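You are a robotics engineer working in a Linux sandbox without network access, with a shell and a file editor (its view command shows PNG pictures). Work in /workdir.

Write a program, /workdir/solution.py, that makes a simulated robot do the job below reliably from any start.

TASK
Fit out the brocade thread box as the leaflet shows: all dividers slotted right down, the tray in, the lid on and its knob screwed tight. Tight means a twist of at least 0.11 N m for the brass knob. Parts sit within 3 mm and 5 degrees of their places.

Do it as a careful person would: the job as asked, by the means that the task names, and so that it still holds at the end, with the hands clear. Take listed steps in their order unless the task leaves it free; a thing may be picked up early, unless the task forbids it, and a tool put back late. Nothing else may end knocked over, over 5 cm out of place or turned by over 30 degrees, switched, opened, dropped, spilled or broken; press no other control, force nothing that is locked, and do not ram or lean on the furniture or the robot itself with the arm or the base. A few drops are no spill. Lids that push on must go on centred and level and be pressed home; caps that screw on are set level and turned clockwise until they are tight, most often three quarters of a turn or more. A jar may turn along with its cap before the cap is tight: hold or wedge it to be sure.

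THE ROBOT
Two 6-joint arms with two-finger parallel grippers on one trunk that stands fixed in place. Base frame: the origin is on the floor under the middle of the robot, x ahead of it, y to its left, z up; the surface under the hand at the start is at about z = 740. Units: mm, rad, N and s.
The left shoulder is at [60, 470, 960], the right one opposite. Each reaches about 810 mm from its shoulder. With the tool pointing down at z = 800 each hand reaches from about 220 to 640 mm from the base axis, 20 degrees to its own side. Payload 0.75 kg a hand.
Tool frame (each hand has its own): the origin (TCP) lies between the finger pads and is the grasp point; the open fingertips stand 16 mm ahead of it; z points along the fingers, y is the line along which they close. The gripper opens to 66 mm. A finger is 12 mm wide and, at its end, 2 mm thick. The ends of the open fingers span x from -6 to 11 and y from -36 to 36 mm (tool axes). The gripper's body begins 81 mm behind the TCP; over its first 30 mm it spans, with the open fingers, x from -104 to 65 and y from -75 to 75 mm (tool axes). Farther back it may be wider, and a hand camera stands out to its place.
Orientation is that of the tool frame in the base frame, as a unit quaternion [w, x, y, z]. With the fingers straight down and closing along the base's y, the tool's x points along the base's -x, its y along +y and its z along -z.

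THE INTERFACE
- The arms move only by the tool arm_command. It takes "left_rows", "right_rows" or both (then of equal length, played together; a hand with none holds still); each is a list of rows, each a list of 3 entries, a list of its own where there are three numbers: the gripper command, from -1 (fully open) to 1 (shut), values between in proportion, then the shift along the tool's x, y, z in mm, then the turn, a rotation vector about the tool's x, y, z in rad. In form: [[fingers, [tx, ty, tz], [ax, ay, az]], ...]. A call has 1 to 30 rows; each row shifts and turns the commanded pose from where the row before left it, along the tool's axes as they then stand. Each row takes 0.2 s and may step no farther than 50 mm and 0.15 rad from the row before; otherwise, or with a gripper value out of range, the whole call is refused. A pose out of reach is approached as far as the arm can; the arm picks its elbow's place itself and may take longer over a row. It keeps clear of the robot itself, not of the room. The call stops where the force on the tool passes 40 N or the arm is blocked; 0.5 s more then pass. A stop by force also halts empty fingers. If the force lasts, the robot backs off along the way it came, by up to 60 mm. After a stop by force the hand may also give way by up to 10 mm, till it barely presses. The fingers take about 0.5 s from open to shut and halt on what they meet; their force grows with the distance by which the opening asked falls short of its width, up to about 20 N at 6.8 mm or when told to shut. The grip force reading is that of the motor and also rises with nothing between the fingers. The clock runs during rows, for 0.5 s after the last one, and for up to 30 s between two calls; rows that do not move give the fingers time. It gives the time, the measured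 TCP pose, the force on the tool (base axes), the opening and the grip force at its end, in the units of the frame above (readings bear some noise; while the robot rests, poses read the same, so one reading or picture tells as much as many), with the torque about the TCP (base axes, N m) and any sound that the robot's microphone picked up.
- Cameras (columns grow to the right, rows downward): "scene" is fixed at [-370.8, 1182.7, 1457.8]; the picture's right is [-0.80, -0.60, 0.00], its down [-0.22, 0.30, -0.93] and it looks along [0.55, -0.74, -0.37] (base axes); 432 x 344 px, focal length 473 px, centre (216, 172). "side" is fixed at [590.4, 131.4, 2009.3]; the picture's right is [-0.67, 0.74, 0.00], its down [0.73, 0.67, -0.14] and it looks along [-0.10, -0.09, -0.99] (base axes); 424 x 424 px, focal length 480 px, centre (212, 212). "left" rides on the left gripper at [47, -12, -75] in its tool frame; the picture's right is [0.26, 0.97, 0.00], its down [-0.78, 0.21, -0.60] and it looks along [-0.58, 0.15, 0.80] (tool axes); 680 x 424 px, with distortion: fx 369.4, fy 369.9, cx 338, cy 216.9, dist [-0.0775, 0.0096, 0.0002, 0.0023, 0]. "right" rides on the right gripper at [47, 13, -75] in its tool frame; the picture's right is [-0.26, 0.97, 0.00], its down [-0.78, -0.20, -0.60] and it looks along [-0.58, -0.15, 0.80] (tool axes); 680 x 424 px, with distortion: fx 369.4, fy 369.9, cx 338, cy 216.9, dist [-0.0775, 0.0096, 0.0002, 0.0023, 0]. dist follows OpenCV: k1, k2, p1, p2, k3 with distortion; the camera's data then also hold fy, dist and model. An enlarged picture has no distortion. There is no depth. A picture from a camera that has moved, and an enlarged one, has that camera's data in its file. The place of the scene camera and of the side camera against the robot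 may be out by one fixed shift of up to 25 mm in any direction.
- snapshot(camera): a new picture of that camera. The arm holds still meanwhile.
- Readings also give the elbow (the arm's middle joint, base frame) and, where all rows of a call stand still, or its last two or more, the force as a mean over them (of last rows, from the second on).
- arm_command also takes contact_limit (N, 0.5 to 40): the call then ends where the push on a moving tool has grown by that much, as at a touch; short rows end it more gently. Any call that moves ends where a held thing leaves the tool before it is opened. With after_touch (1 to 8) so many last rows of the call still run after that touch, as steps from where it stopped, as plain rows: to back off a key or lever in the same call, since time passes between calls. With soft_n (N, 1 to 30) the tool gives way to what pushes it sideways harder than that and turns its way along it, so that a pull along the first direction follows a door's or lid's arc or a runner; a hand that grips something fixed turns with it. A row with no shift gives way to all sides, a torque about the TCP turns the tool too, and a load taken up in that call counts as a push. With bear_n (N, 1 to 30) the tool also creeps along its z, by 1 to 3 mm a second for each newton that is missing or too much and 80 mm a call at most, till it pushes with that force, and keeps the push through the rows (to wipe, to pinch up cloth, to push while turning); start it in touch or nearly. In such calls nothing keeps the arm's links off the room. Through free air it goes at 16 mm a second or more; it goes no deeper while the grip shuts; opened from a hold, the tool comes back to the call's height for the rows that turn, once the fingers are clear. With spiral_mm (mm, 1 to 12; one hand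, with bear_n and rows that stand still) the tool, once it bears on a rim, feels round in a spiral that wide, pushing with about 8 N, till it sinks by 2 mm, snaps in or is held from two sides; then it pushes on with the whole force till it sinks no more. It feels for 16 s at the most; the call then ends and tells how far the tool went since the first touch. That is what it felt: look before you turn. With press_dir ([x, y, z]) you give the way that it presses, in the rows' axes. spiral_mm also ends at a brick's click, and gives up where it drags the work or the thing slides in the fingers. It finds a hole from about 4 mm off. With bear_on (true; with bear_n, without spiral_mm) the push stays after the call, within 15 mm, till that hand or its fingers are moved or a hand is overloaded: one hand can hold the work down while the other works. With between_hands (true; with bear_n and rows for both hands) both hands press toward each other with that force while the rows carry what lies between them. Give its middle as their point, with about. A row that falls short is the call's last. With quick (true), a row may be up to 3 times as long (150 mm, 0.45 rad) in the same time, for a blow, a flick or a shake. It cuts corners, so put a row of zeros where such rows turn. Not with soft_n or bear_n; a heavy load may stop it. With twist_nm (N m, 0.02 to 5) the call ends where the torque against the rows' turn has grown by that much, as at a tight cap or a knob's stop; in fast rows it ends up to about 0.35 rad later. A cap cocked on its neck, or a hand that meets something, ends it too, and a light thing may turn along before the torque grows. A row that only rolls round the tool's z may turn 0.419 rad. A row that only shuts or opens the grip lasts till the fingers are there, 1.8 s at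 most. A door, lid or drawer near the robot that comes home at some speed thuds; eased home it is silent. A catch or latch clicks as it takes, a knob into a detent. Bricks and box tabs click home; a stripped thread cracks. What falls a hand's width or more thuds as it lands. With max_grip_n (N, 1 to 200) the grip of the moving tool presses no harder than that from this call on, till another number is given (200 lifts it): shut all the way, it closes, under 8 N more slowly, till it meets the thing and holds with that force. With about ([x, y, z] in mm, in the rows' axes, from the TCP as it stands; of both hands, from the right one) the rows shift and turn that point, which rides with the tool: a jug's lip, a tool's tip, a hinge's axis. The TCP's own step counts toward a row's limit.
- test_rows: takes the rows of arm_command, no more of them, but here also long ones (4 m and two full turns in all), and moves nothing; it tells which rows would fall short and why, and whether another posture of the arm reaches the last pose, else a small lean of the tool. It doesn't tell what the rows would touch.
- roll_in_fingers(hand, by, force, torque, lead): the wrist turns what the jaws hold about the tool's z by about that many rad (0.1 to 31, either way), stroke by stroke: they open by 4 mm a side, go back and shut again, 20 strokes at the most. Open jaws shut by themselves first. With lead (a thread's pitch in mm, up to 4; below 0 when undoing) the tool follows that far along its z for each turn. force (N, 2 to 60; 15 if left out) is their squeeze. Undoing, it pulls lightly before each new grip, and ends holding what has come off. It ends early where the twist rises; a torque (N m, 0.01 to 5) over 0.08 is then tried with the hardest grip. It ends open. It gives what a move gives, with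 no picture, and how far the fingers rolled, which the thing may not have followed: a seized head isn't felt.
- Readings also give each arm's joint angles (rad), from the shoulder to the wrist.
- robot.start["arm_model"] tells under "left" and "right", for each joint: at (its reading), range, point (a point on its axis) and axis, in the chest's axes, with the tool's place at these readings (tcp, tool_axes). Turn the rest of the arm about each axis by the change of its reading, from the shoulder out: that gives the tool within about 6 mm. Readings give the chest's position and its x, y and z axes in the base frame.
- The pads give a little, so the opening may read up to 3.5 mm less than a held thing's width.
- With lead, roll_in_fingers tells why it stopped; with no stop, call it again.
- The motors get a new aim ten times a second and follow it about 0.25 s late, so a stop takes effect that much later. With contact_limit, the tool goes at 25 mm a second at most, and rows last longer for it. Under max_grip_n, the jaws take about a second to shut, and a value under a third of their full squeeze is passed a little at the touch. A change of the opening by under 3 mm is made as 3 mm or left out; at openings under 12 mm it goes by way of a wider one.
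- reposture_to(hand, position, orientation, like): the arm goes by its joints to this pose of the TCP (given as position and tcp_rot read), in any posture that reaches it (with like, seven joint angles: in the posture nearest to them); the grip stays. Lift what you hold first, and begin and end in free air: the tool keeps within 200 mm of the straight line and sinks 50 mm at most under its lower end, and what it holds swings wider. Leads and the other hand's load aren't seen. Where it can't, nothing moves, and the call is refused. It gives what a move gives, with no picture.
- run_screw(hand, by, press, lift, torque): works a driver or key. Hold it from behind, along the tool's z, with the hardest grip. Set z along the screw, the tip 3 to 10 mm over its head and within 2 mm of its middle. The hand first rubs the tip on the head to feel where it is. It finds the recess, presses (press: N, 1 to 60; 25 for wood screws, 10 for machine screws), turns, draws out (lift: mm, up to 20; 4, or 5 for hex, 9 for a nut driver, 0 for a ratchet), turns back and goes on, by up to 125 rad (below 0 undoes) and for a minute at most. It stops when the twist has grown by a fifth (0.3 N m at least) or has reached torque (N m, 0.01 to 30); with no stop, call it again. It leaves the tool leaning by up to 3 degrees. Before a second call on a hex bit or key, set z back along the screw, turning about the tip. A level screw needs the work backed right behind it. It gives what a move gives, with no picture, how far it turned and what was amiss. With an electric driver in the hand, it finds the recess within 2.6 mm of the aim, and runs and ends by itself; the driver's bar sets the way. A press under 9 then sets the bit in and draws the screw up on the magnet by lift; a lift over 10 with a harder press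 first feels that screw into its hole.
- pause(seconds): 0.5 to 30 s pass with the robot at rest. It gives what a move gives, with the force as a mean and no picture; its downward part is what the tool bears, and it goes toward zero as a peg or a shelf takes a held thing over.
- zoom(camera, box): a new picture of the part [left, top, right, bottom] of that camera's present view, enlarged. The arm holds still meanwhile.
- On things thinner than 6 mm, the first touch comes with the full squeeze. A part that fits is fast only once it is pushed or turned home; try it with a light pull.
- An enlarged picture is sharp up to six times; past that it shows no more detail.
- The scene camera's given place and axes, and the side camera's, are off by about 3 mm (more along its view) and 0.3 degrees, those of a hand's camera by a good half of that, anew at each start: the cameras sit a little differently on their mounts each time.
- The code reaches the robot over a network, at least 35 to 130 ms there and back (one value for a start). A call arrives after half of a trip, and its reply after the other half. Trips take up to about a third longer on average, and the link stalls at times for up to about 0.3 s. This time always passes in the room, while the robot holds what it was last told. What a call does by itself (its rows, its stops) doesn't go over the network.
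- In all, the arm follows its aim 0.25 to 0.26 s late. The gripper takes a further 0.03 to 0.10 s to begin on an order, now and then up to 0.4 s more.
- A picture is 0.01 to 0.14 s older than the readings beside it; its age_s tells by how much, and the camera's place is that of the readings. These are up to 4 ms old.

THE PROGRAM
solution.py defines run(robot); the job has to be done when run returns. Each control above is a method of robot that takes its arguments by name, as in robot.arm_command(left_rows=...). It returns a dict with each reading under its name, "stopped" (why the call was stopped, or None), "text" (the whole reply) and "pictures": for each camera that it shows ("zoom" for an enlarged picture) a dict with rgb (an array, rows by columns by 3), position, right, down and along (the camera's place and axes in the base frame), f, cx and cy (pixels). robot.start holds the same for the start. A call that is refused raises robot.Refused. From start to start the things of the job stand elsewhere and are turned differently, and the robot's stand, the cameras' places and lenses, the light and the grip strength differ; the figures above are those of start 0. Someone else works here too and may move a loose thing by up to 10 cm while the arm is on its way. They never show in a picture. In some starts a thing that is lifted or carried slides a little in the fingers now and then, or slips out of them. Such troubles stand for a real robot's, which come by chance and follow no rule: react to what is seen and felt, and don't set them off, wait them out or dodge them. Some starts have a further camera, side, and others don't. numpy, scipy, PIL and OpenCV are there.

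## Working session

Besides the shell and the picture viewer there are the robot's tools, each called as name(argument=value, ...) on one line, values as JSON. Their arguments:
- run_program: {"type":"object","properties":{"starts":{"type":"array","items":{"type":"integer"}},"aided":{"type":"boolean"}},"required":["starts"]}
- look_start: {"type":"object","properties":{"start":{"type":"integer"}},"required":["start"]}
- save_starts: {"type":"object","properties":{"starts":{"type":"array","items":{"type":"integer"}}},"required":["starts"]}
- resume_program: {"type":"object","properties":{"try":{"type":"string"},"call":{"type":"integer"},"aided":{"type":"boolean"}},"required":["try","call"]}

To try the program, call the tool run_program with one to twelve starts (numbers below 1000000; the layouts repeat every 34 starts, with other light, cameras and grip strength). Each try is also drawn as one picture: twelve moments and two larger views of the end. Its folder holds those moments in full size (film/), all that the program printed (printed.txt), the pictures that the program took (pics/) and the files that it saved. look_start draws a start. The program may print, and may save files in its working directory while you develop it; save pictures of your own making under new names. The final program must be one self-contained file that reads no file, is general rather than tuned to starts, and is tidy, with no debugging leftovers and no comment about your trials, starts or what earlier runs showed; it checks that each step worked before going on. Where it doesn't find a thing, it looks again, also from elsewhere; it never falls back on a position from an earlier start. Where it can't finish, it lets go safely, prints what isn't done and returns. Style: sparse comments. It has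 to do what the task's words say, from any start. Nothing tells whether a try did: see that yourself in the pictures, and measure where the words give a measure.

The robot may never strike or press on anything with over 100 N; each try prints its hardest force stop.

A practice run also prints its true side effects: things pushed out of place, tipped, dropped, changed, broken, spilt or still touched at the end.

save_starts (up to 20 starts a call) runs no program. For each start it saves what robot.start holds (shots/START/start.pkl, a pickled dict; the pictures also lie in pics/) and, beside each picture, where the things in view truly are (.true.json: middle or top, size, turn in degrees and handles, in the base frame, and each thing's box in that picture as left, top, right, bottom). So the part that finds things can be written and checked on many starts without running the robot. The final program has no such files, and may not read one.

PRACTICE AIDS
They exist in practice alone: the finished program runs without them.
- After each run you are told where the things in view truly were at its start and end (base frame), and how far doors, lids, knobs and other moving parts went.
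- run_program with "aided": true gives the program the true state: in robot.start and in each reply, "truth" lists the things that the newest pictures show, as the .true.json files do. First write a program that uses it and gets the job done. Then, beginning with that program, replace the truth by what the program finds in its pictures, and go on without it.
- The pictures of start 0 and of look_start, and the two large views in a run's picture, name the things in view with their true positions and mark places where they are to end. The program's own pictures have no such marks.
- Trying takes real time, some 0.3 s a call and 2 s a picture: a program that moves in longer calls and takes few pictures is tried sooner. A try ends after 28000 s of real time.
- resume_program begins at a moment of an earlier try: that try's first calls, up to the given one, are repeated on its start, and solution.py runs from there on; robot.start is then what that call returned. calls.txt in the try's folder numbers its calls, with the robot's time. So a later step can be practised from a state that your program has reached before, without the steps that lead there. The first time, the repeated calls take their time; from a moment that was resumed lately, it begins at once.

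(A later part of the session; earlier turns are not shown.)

```bash
cd /workdir && cat src/c_vision.py
```

```text
# ---------------------------------------------------------------- vision

# What the left hand's fingers cover of its own camera's view, at unit distance; the right hand is its mirror image.
OPEN_FINGERS = ([(-1.1, -.28), (-.29, -.35), (-.28, -.2), (-.74, .7), (-1.1, .7)],
                [(.3, -.19), (1.1, .2), (1.1, .7), (.4, .7), (.25, -.08)])
SHUT_FINGERS = ([(.02, -.26), (-.62, -.14), (-.78, .3), (-1., .7), (1.1, .7), (.86, .1), (.48, .03)],)


class View:
    """A picture with its camera's pose T; hidden marks the pixels that the hand's own fingers cover."""

    def __init__(self, pic):
        self.rgb = np.asarray(pic['rgb'], np.float32)
        self.h, self.w = self.rgb.shape[:2]
        self.f = np.array([pic['f'], pic.get('fy', pic['f'])], float)
        self.c = np.array([pic['cx'], pic['cy']], float) - .5
        self.dist = np.array(pic.get('dist', np.zeros(5)), float)
        self.T = pose(pic['position'], square([pic['right'], pic['down'], pic['along']]))
        self.hidden = np.zeros((self.h, self.w), np.uint8)
        self.smooth = cv2.GaussianBlur(self.rgb, (0, 0), .7)
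        self.light = np.percentile(self.rgb[::4, ::4].mean(2), 85)
        self.maps = {}

    def hide_fingers(self, hand, opening):
        for outline in (OPEN_FINGERS if opening > 8 else ()) + (SHUT_FINGERS if opening < 60 else ()):
            corners = np.array(outline) * [100 if hand == 'left' else -100, 100]
            cv2.fillPoly(self.hidden, [np.int32(self.pixels(np.c_[corners, np.full(len(corners), 100.)]))], 1)

    def pixels(self, C):
        """Pixels of points given in the camera's frame."""
        n = np.clip(C[..., :2] / np.maximum(C[..., 2:], 1.), -1.8, 1.8)
        if self.dist.any():
            k1, k2, p1, p2, k3 = self.dist
            x, y = n[..., 0], n[..., 1]
            r = x * x + y * y
            n = np.stack([x * k + 2 * p1 * x * y + p2 * (r + 2 * x * x), y * k + p1 * (r + 2 * y * y) + 2 * p2 * x * y], -1)
        return n * self.f + self.c

    def project(self, P):
        return self.pixels(apply(inv(self.T), P))

    def on_plane(self, uv, z):
        K = np.array([[self.f[0], 0, self.c[0]], [0, self.f[1], self.c[1]], [0, 0, 1]])
        n = cv2.undistortPoints(np.asarray(uv, float).reshape(-1, 1, 2), K, self.dist)[:, 0]
        d = np.c_[n, np.ones(len(n))] @ self.T[:3, :3].T
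        return self.T[:3, 3] + d * ((z - self.T[2, 3]) / np.minimum(d[:, 2:], -1e-3))

    def clear(self, uv, margin=3):
        x, y = np.round(uv[..., 0]).astype(int), np.round(uv[..., 1]).astype(int)
        ok = (x >= margin) & (x < self.w - margin) & (y >= margin) & (y < self.h - margin)
        return ok & (self.hidden[np.clip(y, 0, self.h - 1), np.clip(x, 0, self.w - 1)] == 0)


def blocked(eye, P, blocks, slack=.4):
    """Which of the points P lie behind one of the blocks, seen from eye."""
    d = eye - P
    d = np.where(np.abs(d) < 1e-9, 1e-9, d)[:, None]
    a, b = (blocks[:, 0] + slack - P[:, None]) / d, (blocks[:, 1] - slack - P[:, None]) / d
    near, far = np.minimum(a, b).max(2), np.maximum(a, b).min(2)
    return ((near < far) & (far > 0) & (near < 1)).any(1)


def showing(shape, eye):
    """Which of a shape's edge points show from an eye in its frame, and how squarely their two faces look at it."""
    look = unit(eye - shape.points)
    c1, c2 = (shape.n1 * look).sum(1), (shape.n2 * look).sum(1)
    ok = (np.maximum(c1, c2) > 0) & (np.abs((shape.tangents * look).sum(1)) < .97)
    if not shape.creases:
        ok &= np.minimum(c1, c2) <= 0
    return ok & ~blocked(eye, shape.points, shape.blocks), c1, c2


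class Edges:
    """The edge points of a shape at pose T that a view should show; others are (blocks, pose) that may hide them."""

    def __init__(self, view, shape, T, others=()):
        ok, c1, c2 = showing(shape, apply(inv(T), view.T[:3, 3]))
        M = inv(view.T) @ T
        C = apply(M, shape.points)
        ok &= (C[:, 2] > 20) & view.clear(view.pixels(C))
        for blocks, U in others:
            ok &= ~blocked(apply(inv(U), view.T[:3, 3]), apply(inv(U) @ T, shape.points), blocks)
        P, c1, c2 = shape.points[ok], c1[ok], c2[ok]
        self.view, self.points, self.weights, self.dark = view, P, shape.weights[ok], shape.dark

        def px(Q):
            return view.pixels(apply(M, Q))
        self.uv = px(P)
        self.along = unit(px(P + .1 * shape.tangents[ok]) - self.uv)
        normal = self.along[:, ::-1] * [1, -1]
        # Normals point toward the first face if it shows, else toward the part.
        toward = np.where((c1 > 0)[:, None], shape.into[ok], -shape.n1[ok])
        self.normal = normal * np.where((normal * (px(P + .1 * toward) - self.uv)).sum(1) < 0, -1, 1)[:, None]
        crease = (c1 > 0) & (c2 > 0)
        self.keys = np.where(crease[:, None], shape.keys[ok], shape.hues[ok])
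        self.weights = self.weights * np.where(crease & ~shape.keys[ok].any(1), shape.creases, 1.)
        moves = [np.broadcast_to(e, P.shape) for e in np.eye(3)] + [np.cross(e, P) for e in np.eye(3)]
        self.J = np.stack([((px(P + 1e-3 * m) - self.uv) * self.normal).sum(1) * 1e3 for m in moves], 1)

    def profiles(self, reach):
        """Edge strength along each normal, -reach to reach pixels: on a scale up to 1, and as plain slope."""
        steps = np.arange(-reach - 1, reach + 2)
        at = (self.uv[:, None] + steps[:, None] * self.normal[:, None]).astype(np.float32)
        line = 0
        for k in (-3, -1.5, 0, 1.5, 3):
            m = at + (k * self.along[:, None]).astype(np.float32)
            line = line + cv2.remap(self.view.smooth, m[..., 0], m[..., 1], cv2.INTER_LINEAR, borderMode=cv2.BORDER_REPLICATE) / 5
        slope = line[:, 2:] - line[:, :-2]
        g = slope / (line[:, 1:-1] + 25)
        size = np.linalg.norm(g, axis=2)
        lean = (g * self.keys[:, None]).sum(2)
        size = np.where(self.keys.any(1)[:, None], np.clip(4 * lean, 0, size), size)
        size *= self.view.clear(at[:, 1:-1], 1)
        strength = size ** 2 / (size ** 2 + .12 ** 2)
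        if self.dark:
            # A glint or the pattern on a dark part has more dark beyond it; its outline has not.
            gray = np.pad(line.mean(2), ((0, 0), (3, 0)), 'edge')
            beyond = np.minimum(np.minimum(gray[:, :-5], gray[:, 1:-4]), gray[:, 2:-3])
            strength *= np.clip(beyond / self.view.light * 3 - .8, 0, 1)
        return strength, np.linalg.norm(slope, axis=2) * (size > .06)


class Fit:
    def __init__(self, T, cov, score=0., count=0, shown=0):
        self.T, self.cov, self.score, self.count, self.shown = T, cov, score, count, shown

    def good(self, score=.5, count=40):
        return self.score >= score and self.count >= count


def peaks(slope):
    """Local maxima of the profiles, with their fractional offsets."""
    a, b, c = slope[:, :-2], slope[:, 1:-1], slope[:, 2:]
    top = (b > a) & (b >= c) & (b > 0)
    return np.pad(top, ((0, 0), (1, 1))), np.pad(np.clip(.5 * (a - c) / np.minimum(a - 2 * b + c, -1e-6), -.5, .5), ((0, 0), (1, 1)))


def vote(sets, centre, cov, rng):
    """The pose step, drawn from about centre, that puts most edge points on edges."""
    J = np.vstack([e.J for e in sets])
    w = np.concatenate([e.weights for e in sets])
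    reach = int(np.clip(np.percentile(np.abs(J @ centre) + 3 * np.sqrt(((J @ cov) * J).sum(1)), 90), 5, 70))
    got = [e.profiles(reach) for e in sets]
    marks = np.pad(np.vstack([s * peaks(p)[0] for s, p in got]), ((0, 0), (12, 12)))
    rows, info = np.arange(len(J)), np.linalg.inv(cov)
    mean, now = centre, cov
    for _ in range(9):
        blur = float(np.clip(.35 * np.median(np.sqrt(((J @ now) * J).sum(1))), .9, 5))
        field = marks.copy()
        for k in range(1, int(2.5 * blur) + 1):
            near = np.exp(-.5 * (k / blur) ** 2) * marks
            field[:, k:] = np.maximum(field[:, k:], near[:, :-k])
            field[:, :-k] = np.maximum(field[:, :-k], near[:, k:])
        D = mean + rng.standard_normal((700, 6)) @ np.linalg.cholesky(now).T
        at = np.clip(np.rint(D @ J.T).astype(int) + reach + 12, 0, field.shape[1] - 1)
        score = field[rows, at] @ w / w.sum() - .002 * (((D - centre) @ info) * (D - centre)).sum(1)
        best = D[np.argsort(-score)[:35]]
        mean, now = best.mean(0), 1.3 * np.cov(best.T) + .05 * now
    return mean


def fit(views, shape, T0, cov, others=(), tries=2):
    """Fits a shape's pose to the views, given that it lies at T0 with that covariance."""
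    rng = np.random.default_rng(0)
    best, info = Fit(T0, cov), np.linalg.inv(cov)

    def edges(T):
        sets = [Edges(v, shape, T, others) for v in views]
        return [e for e in sets if len(e.uv)]
    for _ in range(tries):
        T = T0
        for scale in (1., .15):
            sets = edges(T)
            if sum(len(e.uv) for e in sets) < 12:
                return best
            T = nudge(T, vote(sets, np.zeros(6), cov * scale, rng))
        result = None
        for gate in (3., 2., 1.5, 1.2, 1.2):
            sets = edges(T)
            if not sets:
                break
            J = np.vstack([e.J for e in sets])
            w = np.concatenate([e.weights for e in sets])
            strength, slope = (np.vstack(x) for x in zip(*[e.profiles(5) for e in sets]))
            top, frac = peaks(slope)
            where = np.arange(-5, 6) + frac
            scale = np.concatenate([np.full(len(e.uv), np.clip(e.view.f[0] / 900, 1, 1.6)) for e in sets])[:, None]
            merit = top * strength * np.exp(-.5 * (where / (gate * scale)) ** 2)
            rows, k = np.arange(len(J)), merit.argmax(1)
            miss, merit = where[rows, k], merit[rows, k]
            W = w * merit / 1.5 ** 2
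            H = (J.T * W) @ J + info
            T = nudge(T, np.linalg.solve(H, J.T @ (W * miss) + info @ offset(T, T0)))
            result = Fit(T, np.linalg.inv(H), float(w @ merit / w.sum()), int((merit > .3).sum()), len(merit))
        if result and result.score > best.score:
            best = result
        if best.score > .75:
            break
    return best


def edge_maps(view, slack):
    """Edge strength in eight directions, widened by slack pixels."""
    if slack not in view.maps:
        log = np.log(view.smooth + 25)
        gx, gy = cv2.Sobel(log, -1, 1, 0) / 4, cv2.Sobel(log, -1, 0, 1) / 4
        full = np.sqrt((gx * gx + gy * gy).sum(2)) + 1e-6
        maps = []
        for a in np.arange(8) * np.pi / 8:
            g = np.linalg.norm(gx * np.float32(np.cos(a)) + gy * np.float32(np.sin(a)), axis=2)
            m = (g * g / (g * g + .15 ** 2) * (g > .95 * full) * (view.hidden == 0)).astype(np.float32)
            m = cv2.dilate(cv2.blur(m, (3, 3)), np.ones((slack, slack), np.uint8))
            m = cv2.GaussianBlur(m, (0, 0), slack / 3)
            maps.append(m - .7 * cv2.blur(m, (8 * slack, 8 * slack)))
        view.maps[slack] = np.array(maps)
    return view.maps[slack]


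def sweep(view, shape, spots, turns, slack):
    """The upright poses, among the spots and turns, at which the shape's edges best meet the picture's; best first."""
    spots = spots[view.clear(view.project(spots + shape.corners.mean(0)), -60)]
    tiles = np.floor(spots[:, :2] / 130) @ [1, 100]
    maps, found = edge_maps(view, slack), []
    for tile, turn in product(np.unique(tiles), turns):
        shifts = spots[tiles == tile]
        T = turned(shifts.mean(0), turn)
        keep = np.flatnonzero(showing(shape, apply(inv(T), view.T[:3, 3]))[0])
        keep = keep[::max(1, len(keep) // 80)]
        P, w = apply(T, shape.points[keep]), shape.weights[keep]
        d = view.project(P + shape.tangents[keep] @ T[:3, :3].T) - view.project(P)
        way = np.rint(np.arctan2(d[:, 0], -d[:, 1]) * 8 / np.pi).astype(int) % 8
        uv = view.project(P + (shifts - T[:3, 3])[:, None])
        x, y = np.clip(np.rint(uv), 0, [view.w - 1, view.h - 1]).astype(int).transpose(2, 0, 1)
        score = (maps[way, y, x] * view.clear(uv)) @ w / w.sum()
        found += [(score[i], shifts[i], turn) for i in np.argsort(-score)[:40 // len(turns) + 1]]
    poses = []
    for _, p, turn in sorted(found, key=lambda f: -f[0]):
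        if all(np.linalg.norm(p - T[:3, 3]) > 18 or abs(wrap(turn - yaw_of(T), np.pi)) > .2 for T in poses):
            poses.append(turned(p, turn))
            yield poses[-1]


def tint(view, shape, T):
    """How a shape at T differs from the ground around it, as the logarithm of the ratio of their colours."""
    rng = np.random.default_rng(0)
    blocks = shape.blocks[rng.integers(len(shape.blocks), size=300)]
    inner = blocks[:, 0] + (blocks[:, 1] - blocks[:, 0]) * rng.uniform(.15, .85, (300, 3))
    around = unit(rng.normal(size=(300, 3)) * [1, 1, 0]) * (np.abs(shape.corners[0, :2]).max() + rng.uniform(15, 60, (300, 1)))
    colours = []
    for P in (inner, around):
        uv = view.project(apply(T, P))
        x, y = np.rint(uv[view.clear(uv)]).astype(int).T
        if len(x) < 30:
            return np.zeros(3)
        colours.append(np.log(view.smooth[y, x] + 8))
    bright = colours[1].sum(1) >= np.percentile(colours[1].sum(1), 50)
    return np.median(colours[0], axis=0) - np.median(colours[1][bright], axis=0)
```

```bash
cd /workdir && cat src/d_arm.py
```

```text
# ---------------------------------------------------------------- the arms

JOINTS = [0, 1, 3, 4, 5, 6]
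FRICTION = np.array([3, 15, -10, 5, 6, 3]) * 1e-3
REACH, HAND, OPEN, WRIST, TOUCH = 597., 200., 66., 2.8, 6.
# Likely size of the unknowns: six joint offsets, four joints' bend under weight, the camera's shift and turn.
ERRORS = np.r_[np.radians([.7, .7, .9, 2., 1.3, 3.5, .4, .4, .4, .4]), .4, .4, .4, np.radians([.2, .2, .2])]


class Trouble(Exception):
    """A step didn't work."""


class Lost(Trouble):
    """A part isn't where it was thought to be."""


class Slipped(Lost):
    """A part has left the fingers."""


class Arm:
    """Poses are true ones: the readings corrected by the errors that calibration finds."""

    def __init__(self, robot, name):
        start, model = robot.start, robot.start['arm_model'][name]
        chest = pose(start['chest position'], square(start['chest axes']))
        self.robot, self.name = robot, name
        self.side = 1 if name == 'left' else -1
        self.zero, self.limits = (np.array(model[k], float)[JOINTS] for k in ('at', 'range'))
        self.points = apply(chest, np.array(model['point'])[JOINTS])
        self.axes = unit(np.array(model['axis'])[JOINTS] @ chest[:3, :3].T)
        self.shoulder = self.points[1]
        self.home = chest @ pose(model['tcp'], square(model['tool_axes']))
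        self.errors = np.zeros(len(ERRORS))
        self.q, self.goal, self.aim = self.zero, self.zero, self.home
        self.droop = np.zeros(6)
        self.width, self.load, self.mate = OPEN, None, None
        self.read(start)
        self.lens = View(start['pictures'][name])
        self.mount = self.stated_mount = inv(self.chain(self.q)[0]) @ self.lens.T

    def chain(self, q):
        """The tool's pose as it would be read at these joint angles, and its Jacobian."""
        R, p, J = np.eye(3), np.zeros(3), np.zeros((6, 6))
        for i, (point, axis) in enumerate(zip(self.points, self.axes)):
            J[i, :3], J[i, 3:] = R @ point + p, R @ axis
            R = R @ rot(axis * (q[i] - self.zero[i]))
            p = J[i, :3] - R @ point
        T = pose(p, R) @ self.home
        J[:, :3] = np.cross(J[:, 3:], T[:3, 3] - J[:, :3])
        return T, J.T

    def solve(self, T, q):
        for _ in range(40):
            F, J = self.chain(q)
            miss = np.r_[T[:3, 3] - F[:3, 3], HAND * rotvec(T[:3, :3] @ F[:3, :3].T)]
            if np.abs(miss).max() < .01:
                return q
            J[3:] *= HAND
            step = np.linalg.solve(J.T @ J + 4 * np.eye(6), J.T @ miss)
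            q = q + step * min(1, .4 / np.abs(step).max())
        return None

    def bend(self, q, errors=None):
        errors = self.errors if errors is None else errors
        return errors[:6] + np.r_[0, errors[6:10] * self.chain(q)[1][2, 1:5] / [500, 300, 200, 200], 0]

    def tool(self, q=None, errors=None):
        q = self.q if q is None else q
        return self.chain(q + self.bend(q, errors))[0]

    @property
    def T(self):
        return self.tool()

    def camera(self, q, errors=None):
        return nudge(self.tool(q, errors) @ self.mount, (self.errors if errors is None else errors)[10:])

    def stretch(self, T):
        """How far the wrist is from the shoulder, plus what the shoulder's limit costs when the wrist is low."""
        out = T[..., :3, 3] - HAND * T[..., :3, 2] - self.shoulder
        return np.linalg.norm(out, axis=-1) + np.clip(3 - out[..., 2] / 4.2, 0, 30)

    def wrist_bend(self, T):
        """The angle between forearm and tool; the wrist works badly when it is nearly straight."""
        out = T[..., :3, 3] - HAND * T[..., :3, 2] - self.shoulder
        way = unit(out)
        along = np.minimum(np.linalg.norm(out, axis=-1, keepdims=True) / (REACH + 9), 1)
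        forearm = along * way - np.sqrt(1 - along ** 2) * unit(UP - way * way[..., 2:])
        return np.arccos(np.clip((forearm * T[..., :3, 2]).sum(-1), -1, 1))

    def strain(self, T, lift):
        """How ill it suits the arm to be at these poses and as much above them; infinite where it can't."""
        far = np.maximum(self.stretch(T), self.stretch(raised(T, lift)))
        out = T[..., :2, 3] - self.shoulder[:2]
        twist = np.degrees(np.abs(wrap(np.arctan2(-T[..., 0, 1], T[..., 1, 1]) - np.arctan2(out[..., 1], out[..., 0]))))
        bend = self.wrist_bend(T)
        cost = np.maximum(far - 555, 0) ** 2 / 80 + twist / 16 + 25 * np.maximum(.7 - bend, 0)
        return np.where((far < REACH - 2) & (twist < 125) & (bend > .42), cost, np.inf)

    def joints(self, T, near=None):
        """The joint readings at which the tool is at T, or None."""
        if self.stretch(T) > REACH + 6:
            return None
        if near is None:
            out = T[:3, 3] - HAND * T[:3, 2] - self.shoulder
            way = np.arctan2(out[1], out[0])
            near = np.array([-self.side * way, .4, 1.2, 0, 1.3, self.side * wrap(np.arctan2(-T[0, 1], T[1, 1]) - way)])
        q = self.solve(T, near)
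        if q is None:
            return None
        q = q - self.bend(q - self.bend(q))
        q[5] = wrap(q[5])
        fine = (q > self.limits[:, 0] + .01).all() and (q < self.limits[:, 1] - .01).all()
        return q if fine and q[2] > .2 and q[4] > .3 and abs(q[3]) < 1.9 else None

    def can(self, *poses):
        return all(self.joints(T) is not None for T in poses)

    def drawn_in(self, T, margin=8.):
        """T, moved level toward the shoulder as far as is needed to reach it."""
        inward = unit((self.shoulder - T[:3, 3] + HAND * T[:3, 2]) * [1, 1, 0])
        for _ in range(4):
            T = pose(inward * max(self.stretch(T) - REACH + margin, 0)) @ T
        return T

    def read(self, reply):
        w, x, y, z = reply[self.name + '_tcp_rot']
        T = pose(reply[self.name + '_position'], Rotation.from_quat([x, y, z, w]).as_matrix())
        coarse = np.array(reply[self.name + '_joint angles'], float)[JOINTS]
        q = self.solve(T, coarse)
        self.q = coarse if q is None else q
        self.opening, self.force = reply[self.name + '_opening'], np.array(reply[self.name + '_force'])
        self.twist = reply[self.name + '_ft_torque'][2]

    def rebase(self):
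        """Takes the present pose as the commanded one, after a call that the robot has cut short or steered itself."""
        self.goal, self.aim = self.q, self.chain(self.q)[0]

    def rows(self, rows, **options):
        grip = 1 - 2 * self.width / OPEN
        rows = [[grip, np.asarray(d[:3], float).tolist(), np.asarray(d[3:], float).tolist()] for d in rows]
        reply = self.robot.arm_command(**{self.name + '_rows': rows}, **options)
        self.read(reply)
        if self.load and not self.holds(self.load):
            self.load = None
            self.rebase()
            raise Slipped(f'a part slipped out of the {self.name} hand')
        return reply

    def holds(self, width):
        return -min(.65 * width, 3.6) < self.opening - width < 2

    def follow(self, path, **options):
        """Runs through these joint readings, one a row. Returns why it was stopped, if it was."""
        poses = [self.aim]
        for q in path:
            A, B = poses[-1], self.chain(q - self.droop)[0]
            d = offset(A, B)
            n = int(max(np.linalg.norm(d[:3]) / 49, np.linalg.norm(d[3:]) / .148)) + 1
            poses += [between(A, B, (i + 1) / n) for i in range(n)]
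        rows = [offset(A, B) for A, B in zip(poses, poses[1:])]
        self.goal, self.aim = path[-1], poses[-1]
        for i in range(0, len(rows), 30):
            stopped = self.rows(rows[i:i + 30], **options)['stopped']
            if stopped:
                self.rebase()
                return stopped
        return None

    def travel(self, *poses):
        """Goes through free air, by the joints, by way of these poses."""
        path = [self.goal]
        for T in poses:
            a, b = path[-1], self.joints(T)
            if b is None:
                raise Trouble(f'the {self.name} arm has no posture for a pose')
            marks = [self.chain(a + s * (b - a))[0] for s in np.linspace(0, 1, 9)]
            steps = np.array([offset(A, B) for A, B in zip(marks, marks[1:])])
            n = int(8 * max(np.linalg.norm(steps[:, :3], axis=1).max() / 32, np.linalg.norm(steps[:, 3:], axis=1).max() / .11)) + 2
            s = np.arange(1, n + 1) / n
            path += [a + t * (b - a) for t in s - np.sin(2 * np.pi * s) / 20]
        stopped = self.follow(path[1:] + path[-1:])
        if stopped:
            raise Trouble(f'the {self.name} arm was stopped: {stopped}')

    def line(self, T, pace):
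        A = self.tool(self.goal)
        d = offset(A, T)
        n = int(max(np.linalg.norm(d[:3]), 200 * np.linalg.norm(d[3:])) / pace) + 1
        path = [self.goal]
        for i in range(n):
            path.append(self.joints(between(A, T, (i + 1) / n), path[-1]))
            if path[-1] is None:
                raise Trouble(f'a pose is beyond the reach of the {self.name} arm')
        return path[1:]

    def glide(self, T, pace=10., shake=1., rest=8, **options):
        """Goes straight to T. A tremble about as large as the joints' friction keeps them from lagging."""
        path = self.line(T, pace)
        sizes = np.r_[np.full(len(path), shake), np.linspace(1.2, .7, rest) * shake]
        path += path[-1:] * rest
        sizes *= (-1) ** (np.arange(len(sizes))[::-1] // 2)
        path = [q + FRICTION * size for q, size in zip(path, sizes)] + path[-1:]
        return self.follow(path, **options)

    def settle(self, T, pace=10., within=(1., 1., 2., .5, .5, .5), tries=3, frame=None):
        """Glides to T and learns how far the joints droop there, till the frame is within so many mm and degrees.

        Returns False if the hand has come down on something."""
        frame = pose(T[:3, 3]) if frame is None else frame
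        for i in range(tries):
            if self.glide(T, pace, 1.2) or self.force[2] > TOUCH:
                return False
            miss = offset(frame, self.T @ inv(T) @ frame)
            good = (np.abs(np.r_[miss[:3], np.degrees(miss[3:])]) < within).all()
            log('   settle', i, showd(miss), self.force)  #dev
            self.droop = self.droop + (self.q - self.goal) * (.25 if good else (.75, .5, .35)[min(i, 2)])
            if good:
                break
        return True

    def rub(self, force, shift=(0, 0, 0), rows=8):
        """Bears straight down with that force while the tool is shifted."""
        R = self.aim[:3, :3]
        self.rows([np.r_[R.T @ shift / rows, 0, 0, 0]] * rows, bear_n=force, press_dir=(-R[2]).tolist())
        self.rebase()

    def roll(self, angle, rate=.4, sink=0., **options):
        """Turns the tool about its own axis, clockwise for fingers that point down. Returns why it was stopped."""
        n = int(abs(angle) / rate) + 1
        stopped = self.rows([[0, 0, sink / n, 0, 0, angle / n]] * n, **options)['stopped']
        self.goal, self.aim = self.goal - np.eye(6)[5] * self.side * angle, nudge(self.aim, [0, 0, sink, 0, 0, angle])
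        if stopped or 'bear_n' in options:
            self.rebase()
        return stopped

    def wind_back(self, sink=0.):
        self.roll(self.side * self.goal[5] - WRIST, sink=sink)

    def grip(self, width, **options):
        self.width, self.load = width, None
        self.rows([np.zeros(6)], **options)

    def pause(self, seconds):
        self.read(self.robot.pause(seconds=seconds))

    def look(self, points=None):
        """A picture from this hand, enlarged about the points if there are any."""
        if points is None:
            return self.view(self.robot.snapshot(camera=self.name))
        uv = self.lens.pixels(apply(inv(self.camera(self.q)), points))
        size = np.array([self.lens.w, self.lens.h])
        half = size / 2 * np.clip(((uv.max(0) - uv.min(0) + 30) / size).max(), .2, 1)
        middle = np.clip((uv.max(0) + uv.min(0)) / 2, half, size - half)
        return self.view(self.robot.zoom(camera=self.name, box=np.r_[middle - half, middle + half].tolist()))

    def view(self, reply):
        view = View(next(iter(reply['pictures'].values())))
        q = self.solve(view.T @ inv(self.stated_mount), self.q)
        view.q = self.q = self.q if q is None else q
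        view.T, view.other = self.camera(view.q), self.mate.T
        view.hide_fingers(self.name, self.opening)
        return view

    def find_mount(self, views):
        """Learns from the fingertips in its pictures how the camera truly sits on the hand."""
        views = [copy(v) for v in views]
        for v in views:
            v.T, v.hidden = self.stated_mount, np.zeros_like(v.hidden)
        found = fit(views, SHAPES['fingers'], pose(), carried(spread(2., .17), inv(self.stated_mount)), tries=3)
        if found.good(.5):
            self.mount = inv(found.T) @ self.stated_mount

    def viewpoint(self, target, azimuth, elevation, distance, roll=0.):
        """The tool pose from which the camera sees the target between the fingertips; azimuth is that of the sight line."""
        R = pointing(azimuth, np.radians(67) - elevation) @ rot([self.side * .12, 0, 0])
        ray = rot([0, 0, azimuth]) @ [np.cos(elevation), 0, -np.sin(elevation)]
        R = rot(ray * roll) @ R
        return pose(target - distance * ray - R @ self.mount[:3, 3], R)

    def bearing(self, p):
        return np.arctan2(p[1] - self.shoulder[1], p[0] - self.shoulder[0])
```

```bash
cd /workdir && cat src/e_cell.py
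```

```text
# ---------------------------------------------------------------- the work cell

BOARD_TOP, BOARD_HEIGHT, LID_REST, TIPS = 746., 6., 12., 16.
CLEAR = BOARD_TOP + BOX[2] + 80
# The board's outline in the frame of its rack, whose x points toward the box.
BOARD = np.array([(-140., -190.), (660., 190.)])
OVERVIEWS = {'right': ((520, -20), (380, -140), (470, -320)), 'left': ((520, 20), (360, 140), (500, 300))}
# For each part that is searched for: the steps in mm and degrees, the slack in pixels, and the least score, count and tint.
SEARCH = {'box': (10, 6, 7, .7, 170, -9), 'tray': (10, 6, 7, .42, 130, .2), 'lid': (10, 6, 7, .58, 70, 1.4),
          'knob': (4, 180, 3, .55, 18, -9), 'long': (6, 4, 5, .66, 120, .12)}
COUNTS = {'long': 2, 'cross': 3, 'low': 3}


class Thing:
    """A part and its pose, which is kept against whatever carries it: an arm, another thing or nothing."""

    def __init__(self, kind, T=np.eye(4), carrier=None):
        self.kind, self.shape, self.carrier = kind, SHAPES[kind], carrier
        self.resting, self.done = True, False
        self.put(T)

    @property
    def T(self):
        return self.rel if self.carrier is None else self.carrier.T @ self.rel

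    @property
    def p(self):
        return self.T[:3, 3]

    def put(self, T):
        self.rel = T if self.carrier is None else inv(self.carrier.T) @ T

    def attach(self, carrier):
        T, self.carrier = self.T, carrier
        self.put(T)

    def corners(self):
        return apply(self.T, self.shape.corners)


def gap(a, b, shifts=np.zeros(3)):
    """The distance between two things' footprints, with the first moved by each of the shifts."""
    axes = np.vstack([level(t.T)[:3, :2].T for t in (a, b)])
    A, B, moved = a.corners() @ axes.T, b.corners() @ axes.T, shifts @ axes.T
    return np.maximum(A.min(0) + moved - B.max(0), B.min(0) - A.max(0) - moved).max(-1)


def grid(lo, hi, step, z=0.):
    return np.array(list(product(np.arange(lo[0], hi[0], step), np.arange(lo[1], hi[1], step), [z])), float)


def level(T, height=0.):
    """T set upright about the point at that height."""
    return turned(apply(T, (0, 0, height)) - height * UP, yaw_of(T))


def doubt(view, T, mm, deg):
    """The covariance of a pose T that comes from not knowing the camera's."""
    return carried(spread(mm, deg), inv(view.T) @ T)


def calibrate(arms, sightings, box):
    """Finds the arms' errors from sightings (arm, joints, box in the camera's frame, covariance) of the standing box."""
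    n = len(ERRORS)
    weights = [np.linalg.cholesky(np.linalg.inv(cov + carried(spread(.35, .07), Z))).T for _, _, Z, cov in sightings]

    def misses(x):
        B = turned(x[-4:-1], x[-1])
        errors = {arm: x[i * n:i * n + n] * ERRORS for i, arm in enumerate(arms)}
        return np.array([W @ offset(arm.camera(q, errors[arm]) @ Z, B) for (arm, q, Z, _), W in zip(sightings, weights)])

    x = np.concatenate([arm.errors / ERRORS for arm in arms] + [box[:3, 3], [yaw_of(box)]])
    x = least_squares(lambda x: np.r_[misses(x).ravel(), x[:-4], (x[-2] - BOARD_TOP) / 2], x, loss='soft_l1', f_scale=2.,
                      max_nfev=12).x
    for i, arm in enumerate(arms):
        arm.errors = x[i * n:i * n + n] * ERRORS
    return turned(x[-4:-1], x[-1]), np.linalg.norm(misses(x), axis=1)


class Cell:
    """The two arms and what they know of the things on the board."""

    def __init__(self, robot):
        self.robot = robot
        self.left, self.right = self.arms = [Arm(robot, name) for name in HANDS]
        self.things, self.rack, self.floor = [], None, BOARD_TOP
        self.box, self.tray, self.lid, self.knob = (Thing(kind) for kind in ('box', 'tray', 'lid', 'knob'))
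        self.calibrated, self.rest, self.watched = False, None, None
        self.left.mate, self.right.mate = self.right, self.left

    def nearer(self, p):
        return self.left if p[1] > 0 else self.right

    def of_kind(self, kind):
        return [t for t in self.things if t.kind == kind]

    def inside(self, P):
        """How far within the board's outline the points are."""
        P = apply(inv(self.rack.T), P)[..., :2]
        return np.minimum(P - BOARD[0], BOARD[1] - P).min(-1)

    def grounded(self, view, thing, T):
        """The pose T of a standing thing, moved along the sight line to the height of what it stands on."""
        z, top = self.floor, thing.shape.corners[-1, 2]
        if thing is self.lid and (self.rest is None or np.linalg.norm(T[:2, 3] - self.rest.p[:2]) < 50):
            z += LID_REST
        elif self.rack and self.inside(T[:3, 3]) < -8:
            z -= BOARD_HEIGHT
        return turned(view.on_plane(view.project(apply(T, top * UP)), z + top)[0] - top * UP, yaw_of(T))

    def rise(self, arm, z=CLEAR):
        T = arm.tool(arm.goal)
        if T[2, 3] < z - 1:
            arm.glide(arm.drawn_in(raised(T, z - T[2, 3])), 25, 0, 0)

    def park(self, *arms):
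        for arm in arms:
            T = pose(arm.shoulder + [230, -40 * arm.side, 90], pointing(0))
            if np.linalg.norm(arm.T[:3, 3] - T[:3, 3]) > 30:
                self.rise(arm)
                arm.travel(T)

    def survey(self, arm, aim, turn=0., distance=520.):
        """A picture of the board about that point."""
        self.park(arm.mate)
        self.rise(arm)
        p = np.r_[aim[:2], BOARD_TOP]
        poses = [arm.viewpoint(p, arm.bearing(p) + np.radians(turn), np.radians(up), distance) for up in (62, 56, 50, 44, 38)]
        arm.travel(next((T for T in poses if arm.stretch(T) < REACH - 5 and arm.can(T)), arm.drawn_in(poses[2])))
        arm.pause(.6)
        return arm.look()

    def measure(self, view, thing, own=(2., 1.5), camera=(1.5, .4), tries=2, T=None):
        """Fits a thing that lies about at T. own is a covariance, or mm and degrees along the board."""
        T = thing.T if T is None else T
        if np.ndim(own) == 1:
            own = spread([own[0], own[0], .4], [.15, .15, own[1]])
        hiding = [(t.shape.blocks, t.T) for t in self.things if t is not thing] + [(GRIPPER, view.other)]
        return fit([view], thing.shape, T, own + doubt(view, T, *camera), hiding, tries)

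    def spot(self, view, thing, near=None):
        """The pose at which a view best shows a thing standing on the board, or None."""
        step, turn, slack, score, count, tinted = SEARCH[thing.kind]
        spots = grid((200, -600), (820, 560), step, self.floor + (LID_REST if thing is self.lid else 0))
        if near is not None:
            spots = spots[np.linalg.norm((spots - near)[:, :2], axis=1) < 70]
        if self.rack:
            spots = spots[(self.inside(spots) > -70) & (apply(inv(self.rack.T), spots)[:, 1] < BOARD[1, 1] + 10)]
        best = Fit(None, None)
        for T in islice(sweep(view, thing.shape, spots, np.radians(np.arange(0, 180, turn)), slack), 8):
            found = self.measure(view, thing, (.6 * step, min(.6 * turn, 4)), (3., .8) if self.calibrated else (6., 2.), T=T)
            if found.good(score, count) and found.score * found.count > best.score * best.count:
                if thing.shape.hue is None or tint(view, thing.shape, found.T) @ thing.shape.hue > tinted:
                    best = found
        return best.T

    def searching(self, thing, views):
        """Pictures in which to look for a thing: those at hand, where it last was, and then all over."""
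        yield from views
        for turn in (0, 25, -25):
            if thing in self.things:
                yield self.survey(self.nearer(thing.p), thing.p, turn)
            for arm in self.arms[::1 if thing.kind == 'long' else -1]:
                for aim in OVERVIEWS[arm.name]:
                    yield self.survey(arm, aim, turn)

    def find(self, thing, views=()):
        """Finds a thing that stands on the board; a second look, aimed at it, has to bear it out."""
        for view in self.searching(thing, views):
            T = self.spot(view, thing)
            if T is not None:
                view = self.survey(self.nearer(T[:3, 3]), T[:3, 3], 0, 300 if thing is self.knob else 450)
                T = self.spot(view, thing, T[:3, 3])
            if T is not None:
                thing.put(self.grounded(view, thing, T))
                if thing not in self.things:
                    self.things.append(thing)
                return view
        raise Trouble(f'the {thing.kind} was not found')

    def cards_beside(self, view, T):
        """The dividers that a view shows in a row with one that stands at T, by their slots' numbers."""
        cards = {}
        for slot in sorted(range(-7, 8), key=abs):
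            near = min(cards, key=lambda s: abs(s - slot), default=0)
            U = (level(cards[near][2]) if cards else T) @ pose((0, 40 * (slot - near), 0))
            for kind in COUNTS:
                found = self.measure(view, Thing(kind), (1.5, .5), (1., .3), T=U)
                worth = found.score + .5 * min(tint(view, SHAPES[kind], found.T) @ HUES[kind], .3)
                if found.good(.5, 40) and worth > cards.get(slot, (.65,))[0]:
                    cards[slot] = worth, kind, found.T
        return cards

    def find_rack(self, views=()):
        """Finds the dividers, and from their row the rack and the board."""
        first = Thing('long')
        view = self.find(first, views)
        self.things.remove(first)
        for turn in (0, -20, 20, -40, None):
            cards = self.cards_beside(view, self.measure(view, first, (4., 1.5)).T)
            row = max((range(s, s + len(RACK_SLOTS)) for s in range(-7, 1)), key=lambda r: sum(cards.get(s, (0,))[0] for s in r))
            cards = [cards[s] for s in row if s in cards]
            log('cards', [(round(w, 2), k) for w, k, _ in cards])  #dev
            if all(sum(c[1] == kind for c in cards) == n for kind, n in COUNTS.items()):
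                places = np.array([T[:3, 3] for _, _, T in cards])
                middle, along = np.r_[places.mean(0)[:2], self.floor], RACK_SLOTS @ places
                T = turned(middle, np.arctan2(-along[0], along[1]))
                self.rack = Thing('rack', T if apply(inv(T), self.box.p)[0] > 0 else T @ turned((0, 0, 0), np.pi))
                self.things += [self.rack] + [Thing(kind, level(T), self.rack) for _, kind, T in cards]
                return
            if turn is not None:
                aim = max([first.p] + [T[:3, 3] for _, _, T in cards], key=lambda p: p[0]) - (185, 0, 0)
                view = self.survey(self.nearer(aim), aim, turn, 480)
        raise Trouble('the dividers were not all found')

    def calibration_views(self, arm, box):
        target, way = box.p + 50 * UP, arm.bearing(box.p)
        for turn, elevation, distance, roll in ((0, 50, 360, 0), (-28, 42, 380, 25), (0, 36, 300, -40), (0, 66, 290, 55),
                                                (30, 52, 320, 0), (10, 68, 380, -50), (-10, 48, 470, 45), (0, 58, 240, -10)):
            for flatter in (0, 8, 16, 24):
                T = arm.viewpoint(target, way + np.radians(turn), np.radians(elevation - flatter), distance, np.radians(roll))
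                if T[2, 3] > BOARD_TOP + 150 and arm.stretch(T) < REACH - 10 and arm.joints(T) is not None:
                    yield T
                    break

    def calibrate(self):
        """Looks at the box from several postures of each arm and works out the arms' errors."""
        box = self.box
        for _ in range(3):
            sightings = []
            for arm in self.arms:
                self.park(arm.mate)
                for T in list(self.calibration_views(arm, box)):
                    arm.travel(T)
                    arm.pause(.6)
                    view = arm.look()
                    seen = sum(s[0] is arm for s in sightings)
                    found = self.measure(view, box, camera=(4., 1.2) if seen > 1 else (8., 3.), tries=4)
                    if found.good(.66, 120):
                        sightings.append((arm, view.q, inv(view.T) @ found.T, found.cov))
                        if seen < 2:
                            box.put(calibrate(self.arms, sightings, box.T)[0])
            if all(sum(s[0] is arm for s in sightings) >= 5 for arm in self.arms):
                T, misses = calibrate(self.arms, sightings, box.T)
                box.put(T)
                if np.sort(misses)[-2] < 6:
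                    self.floor, self.calibrated = T[2, 3], True
                    return
            self.find(box)
        raise Trouble('the cameras could not be matched to the arms')

    def look_around(self):
        views = {}
        for arm in self.arms:
            views[arm] = [self.survey(arm, aim) for aim in OVERVIEWS[arm.name][::-1]]
            arm.find_mount(views[arm])
        self.find(self.box, views[self.right][::-1] + views[self.left][::-1])
        self.calibrate()
        for arm in self.arms:
            for view in views[arm]:
                view.T = arm.camera(view.q)
        self.find_rack(views[self.left] + views[self.right])
        for thing in (self.tray, self.lid, self.knob):
            self.find(thing, views[self.right] + views[self.left])
        for thing in (self.box, self.tray, self.lid, self.knob):
            thing.attach(self.rack)
        self.rest = copy(self.lid)
```

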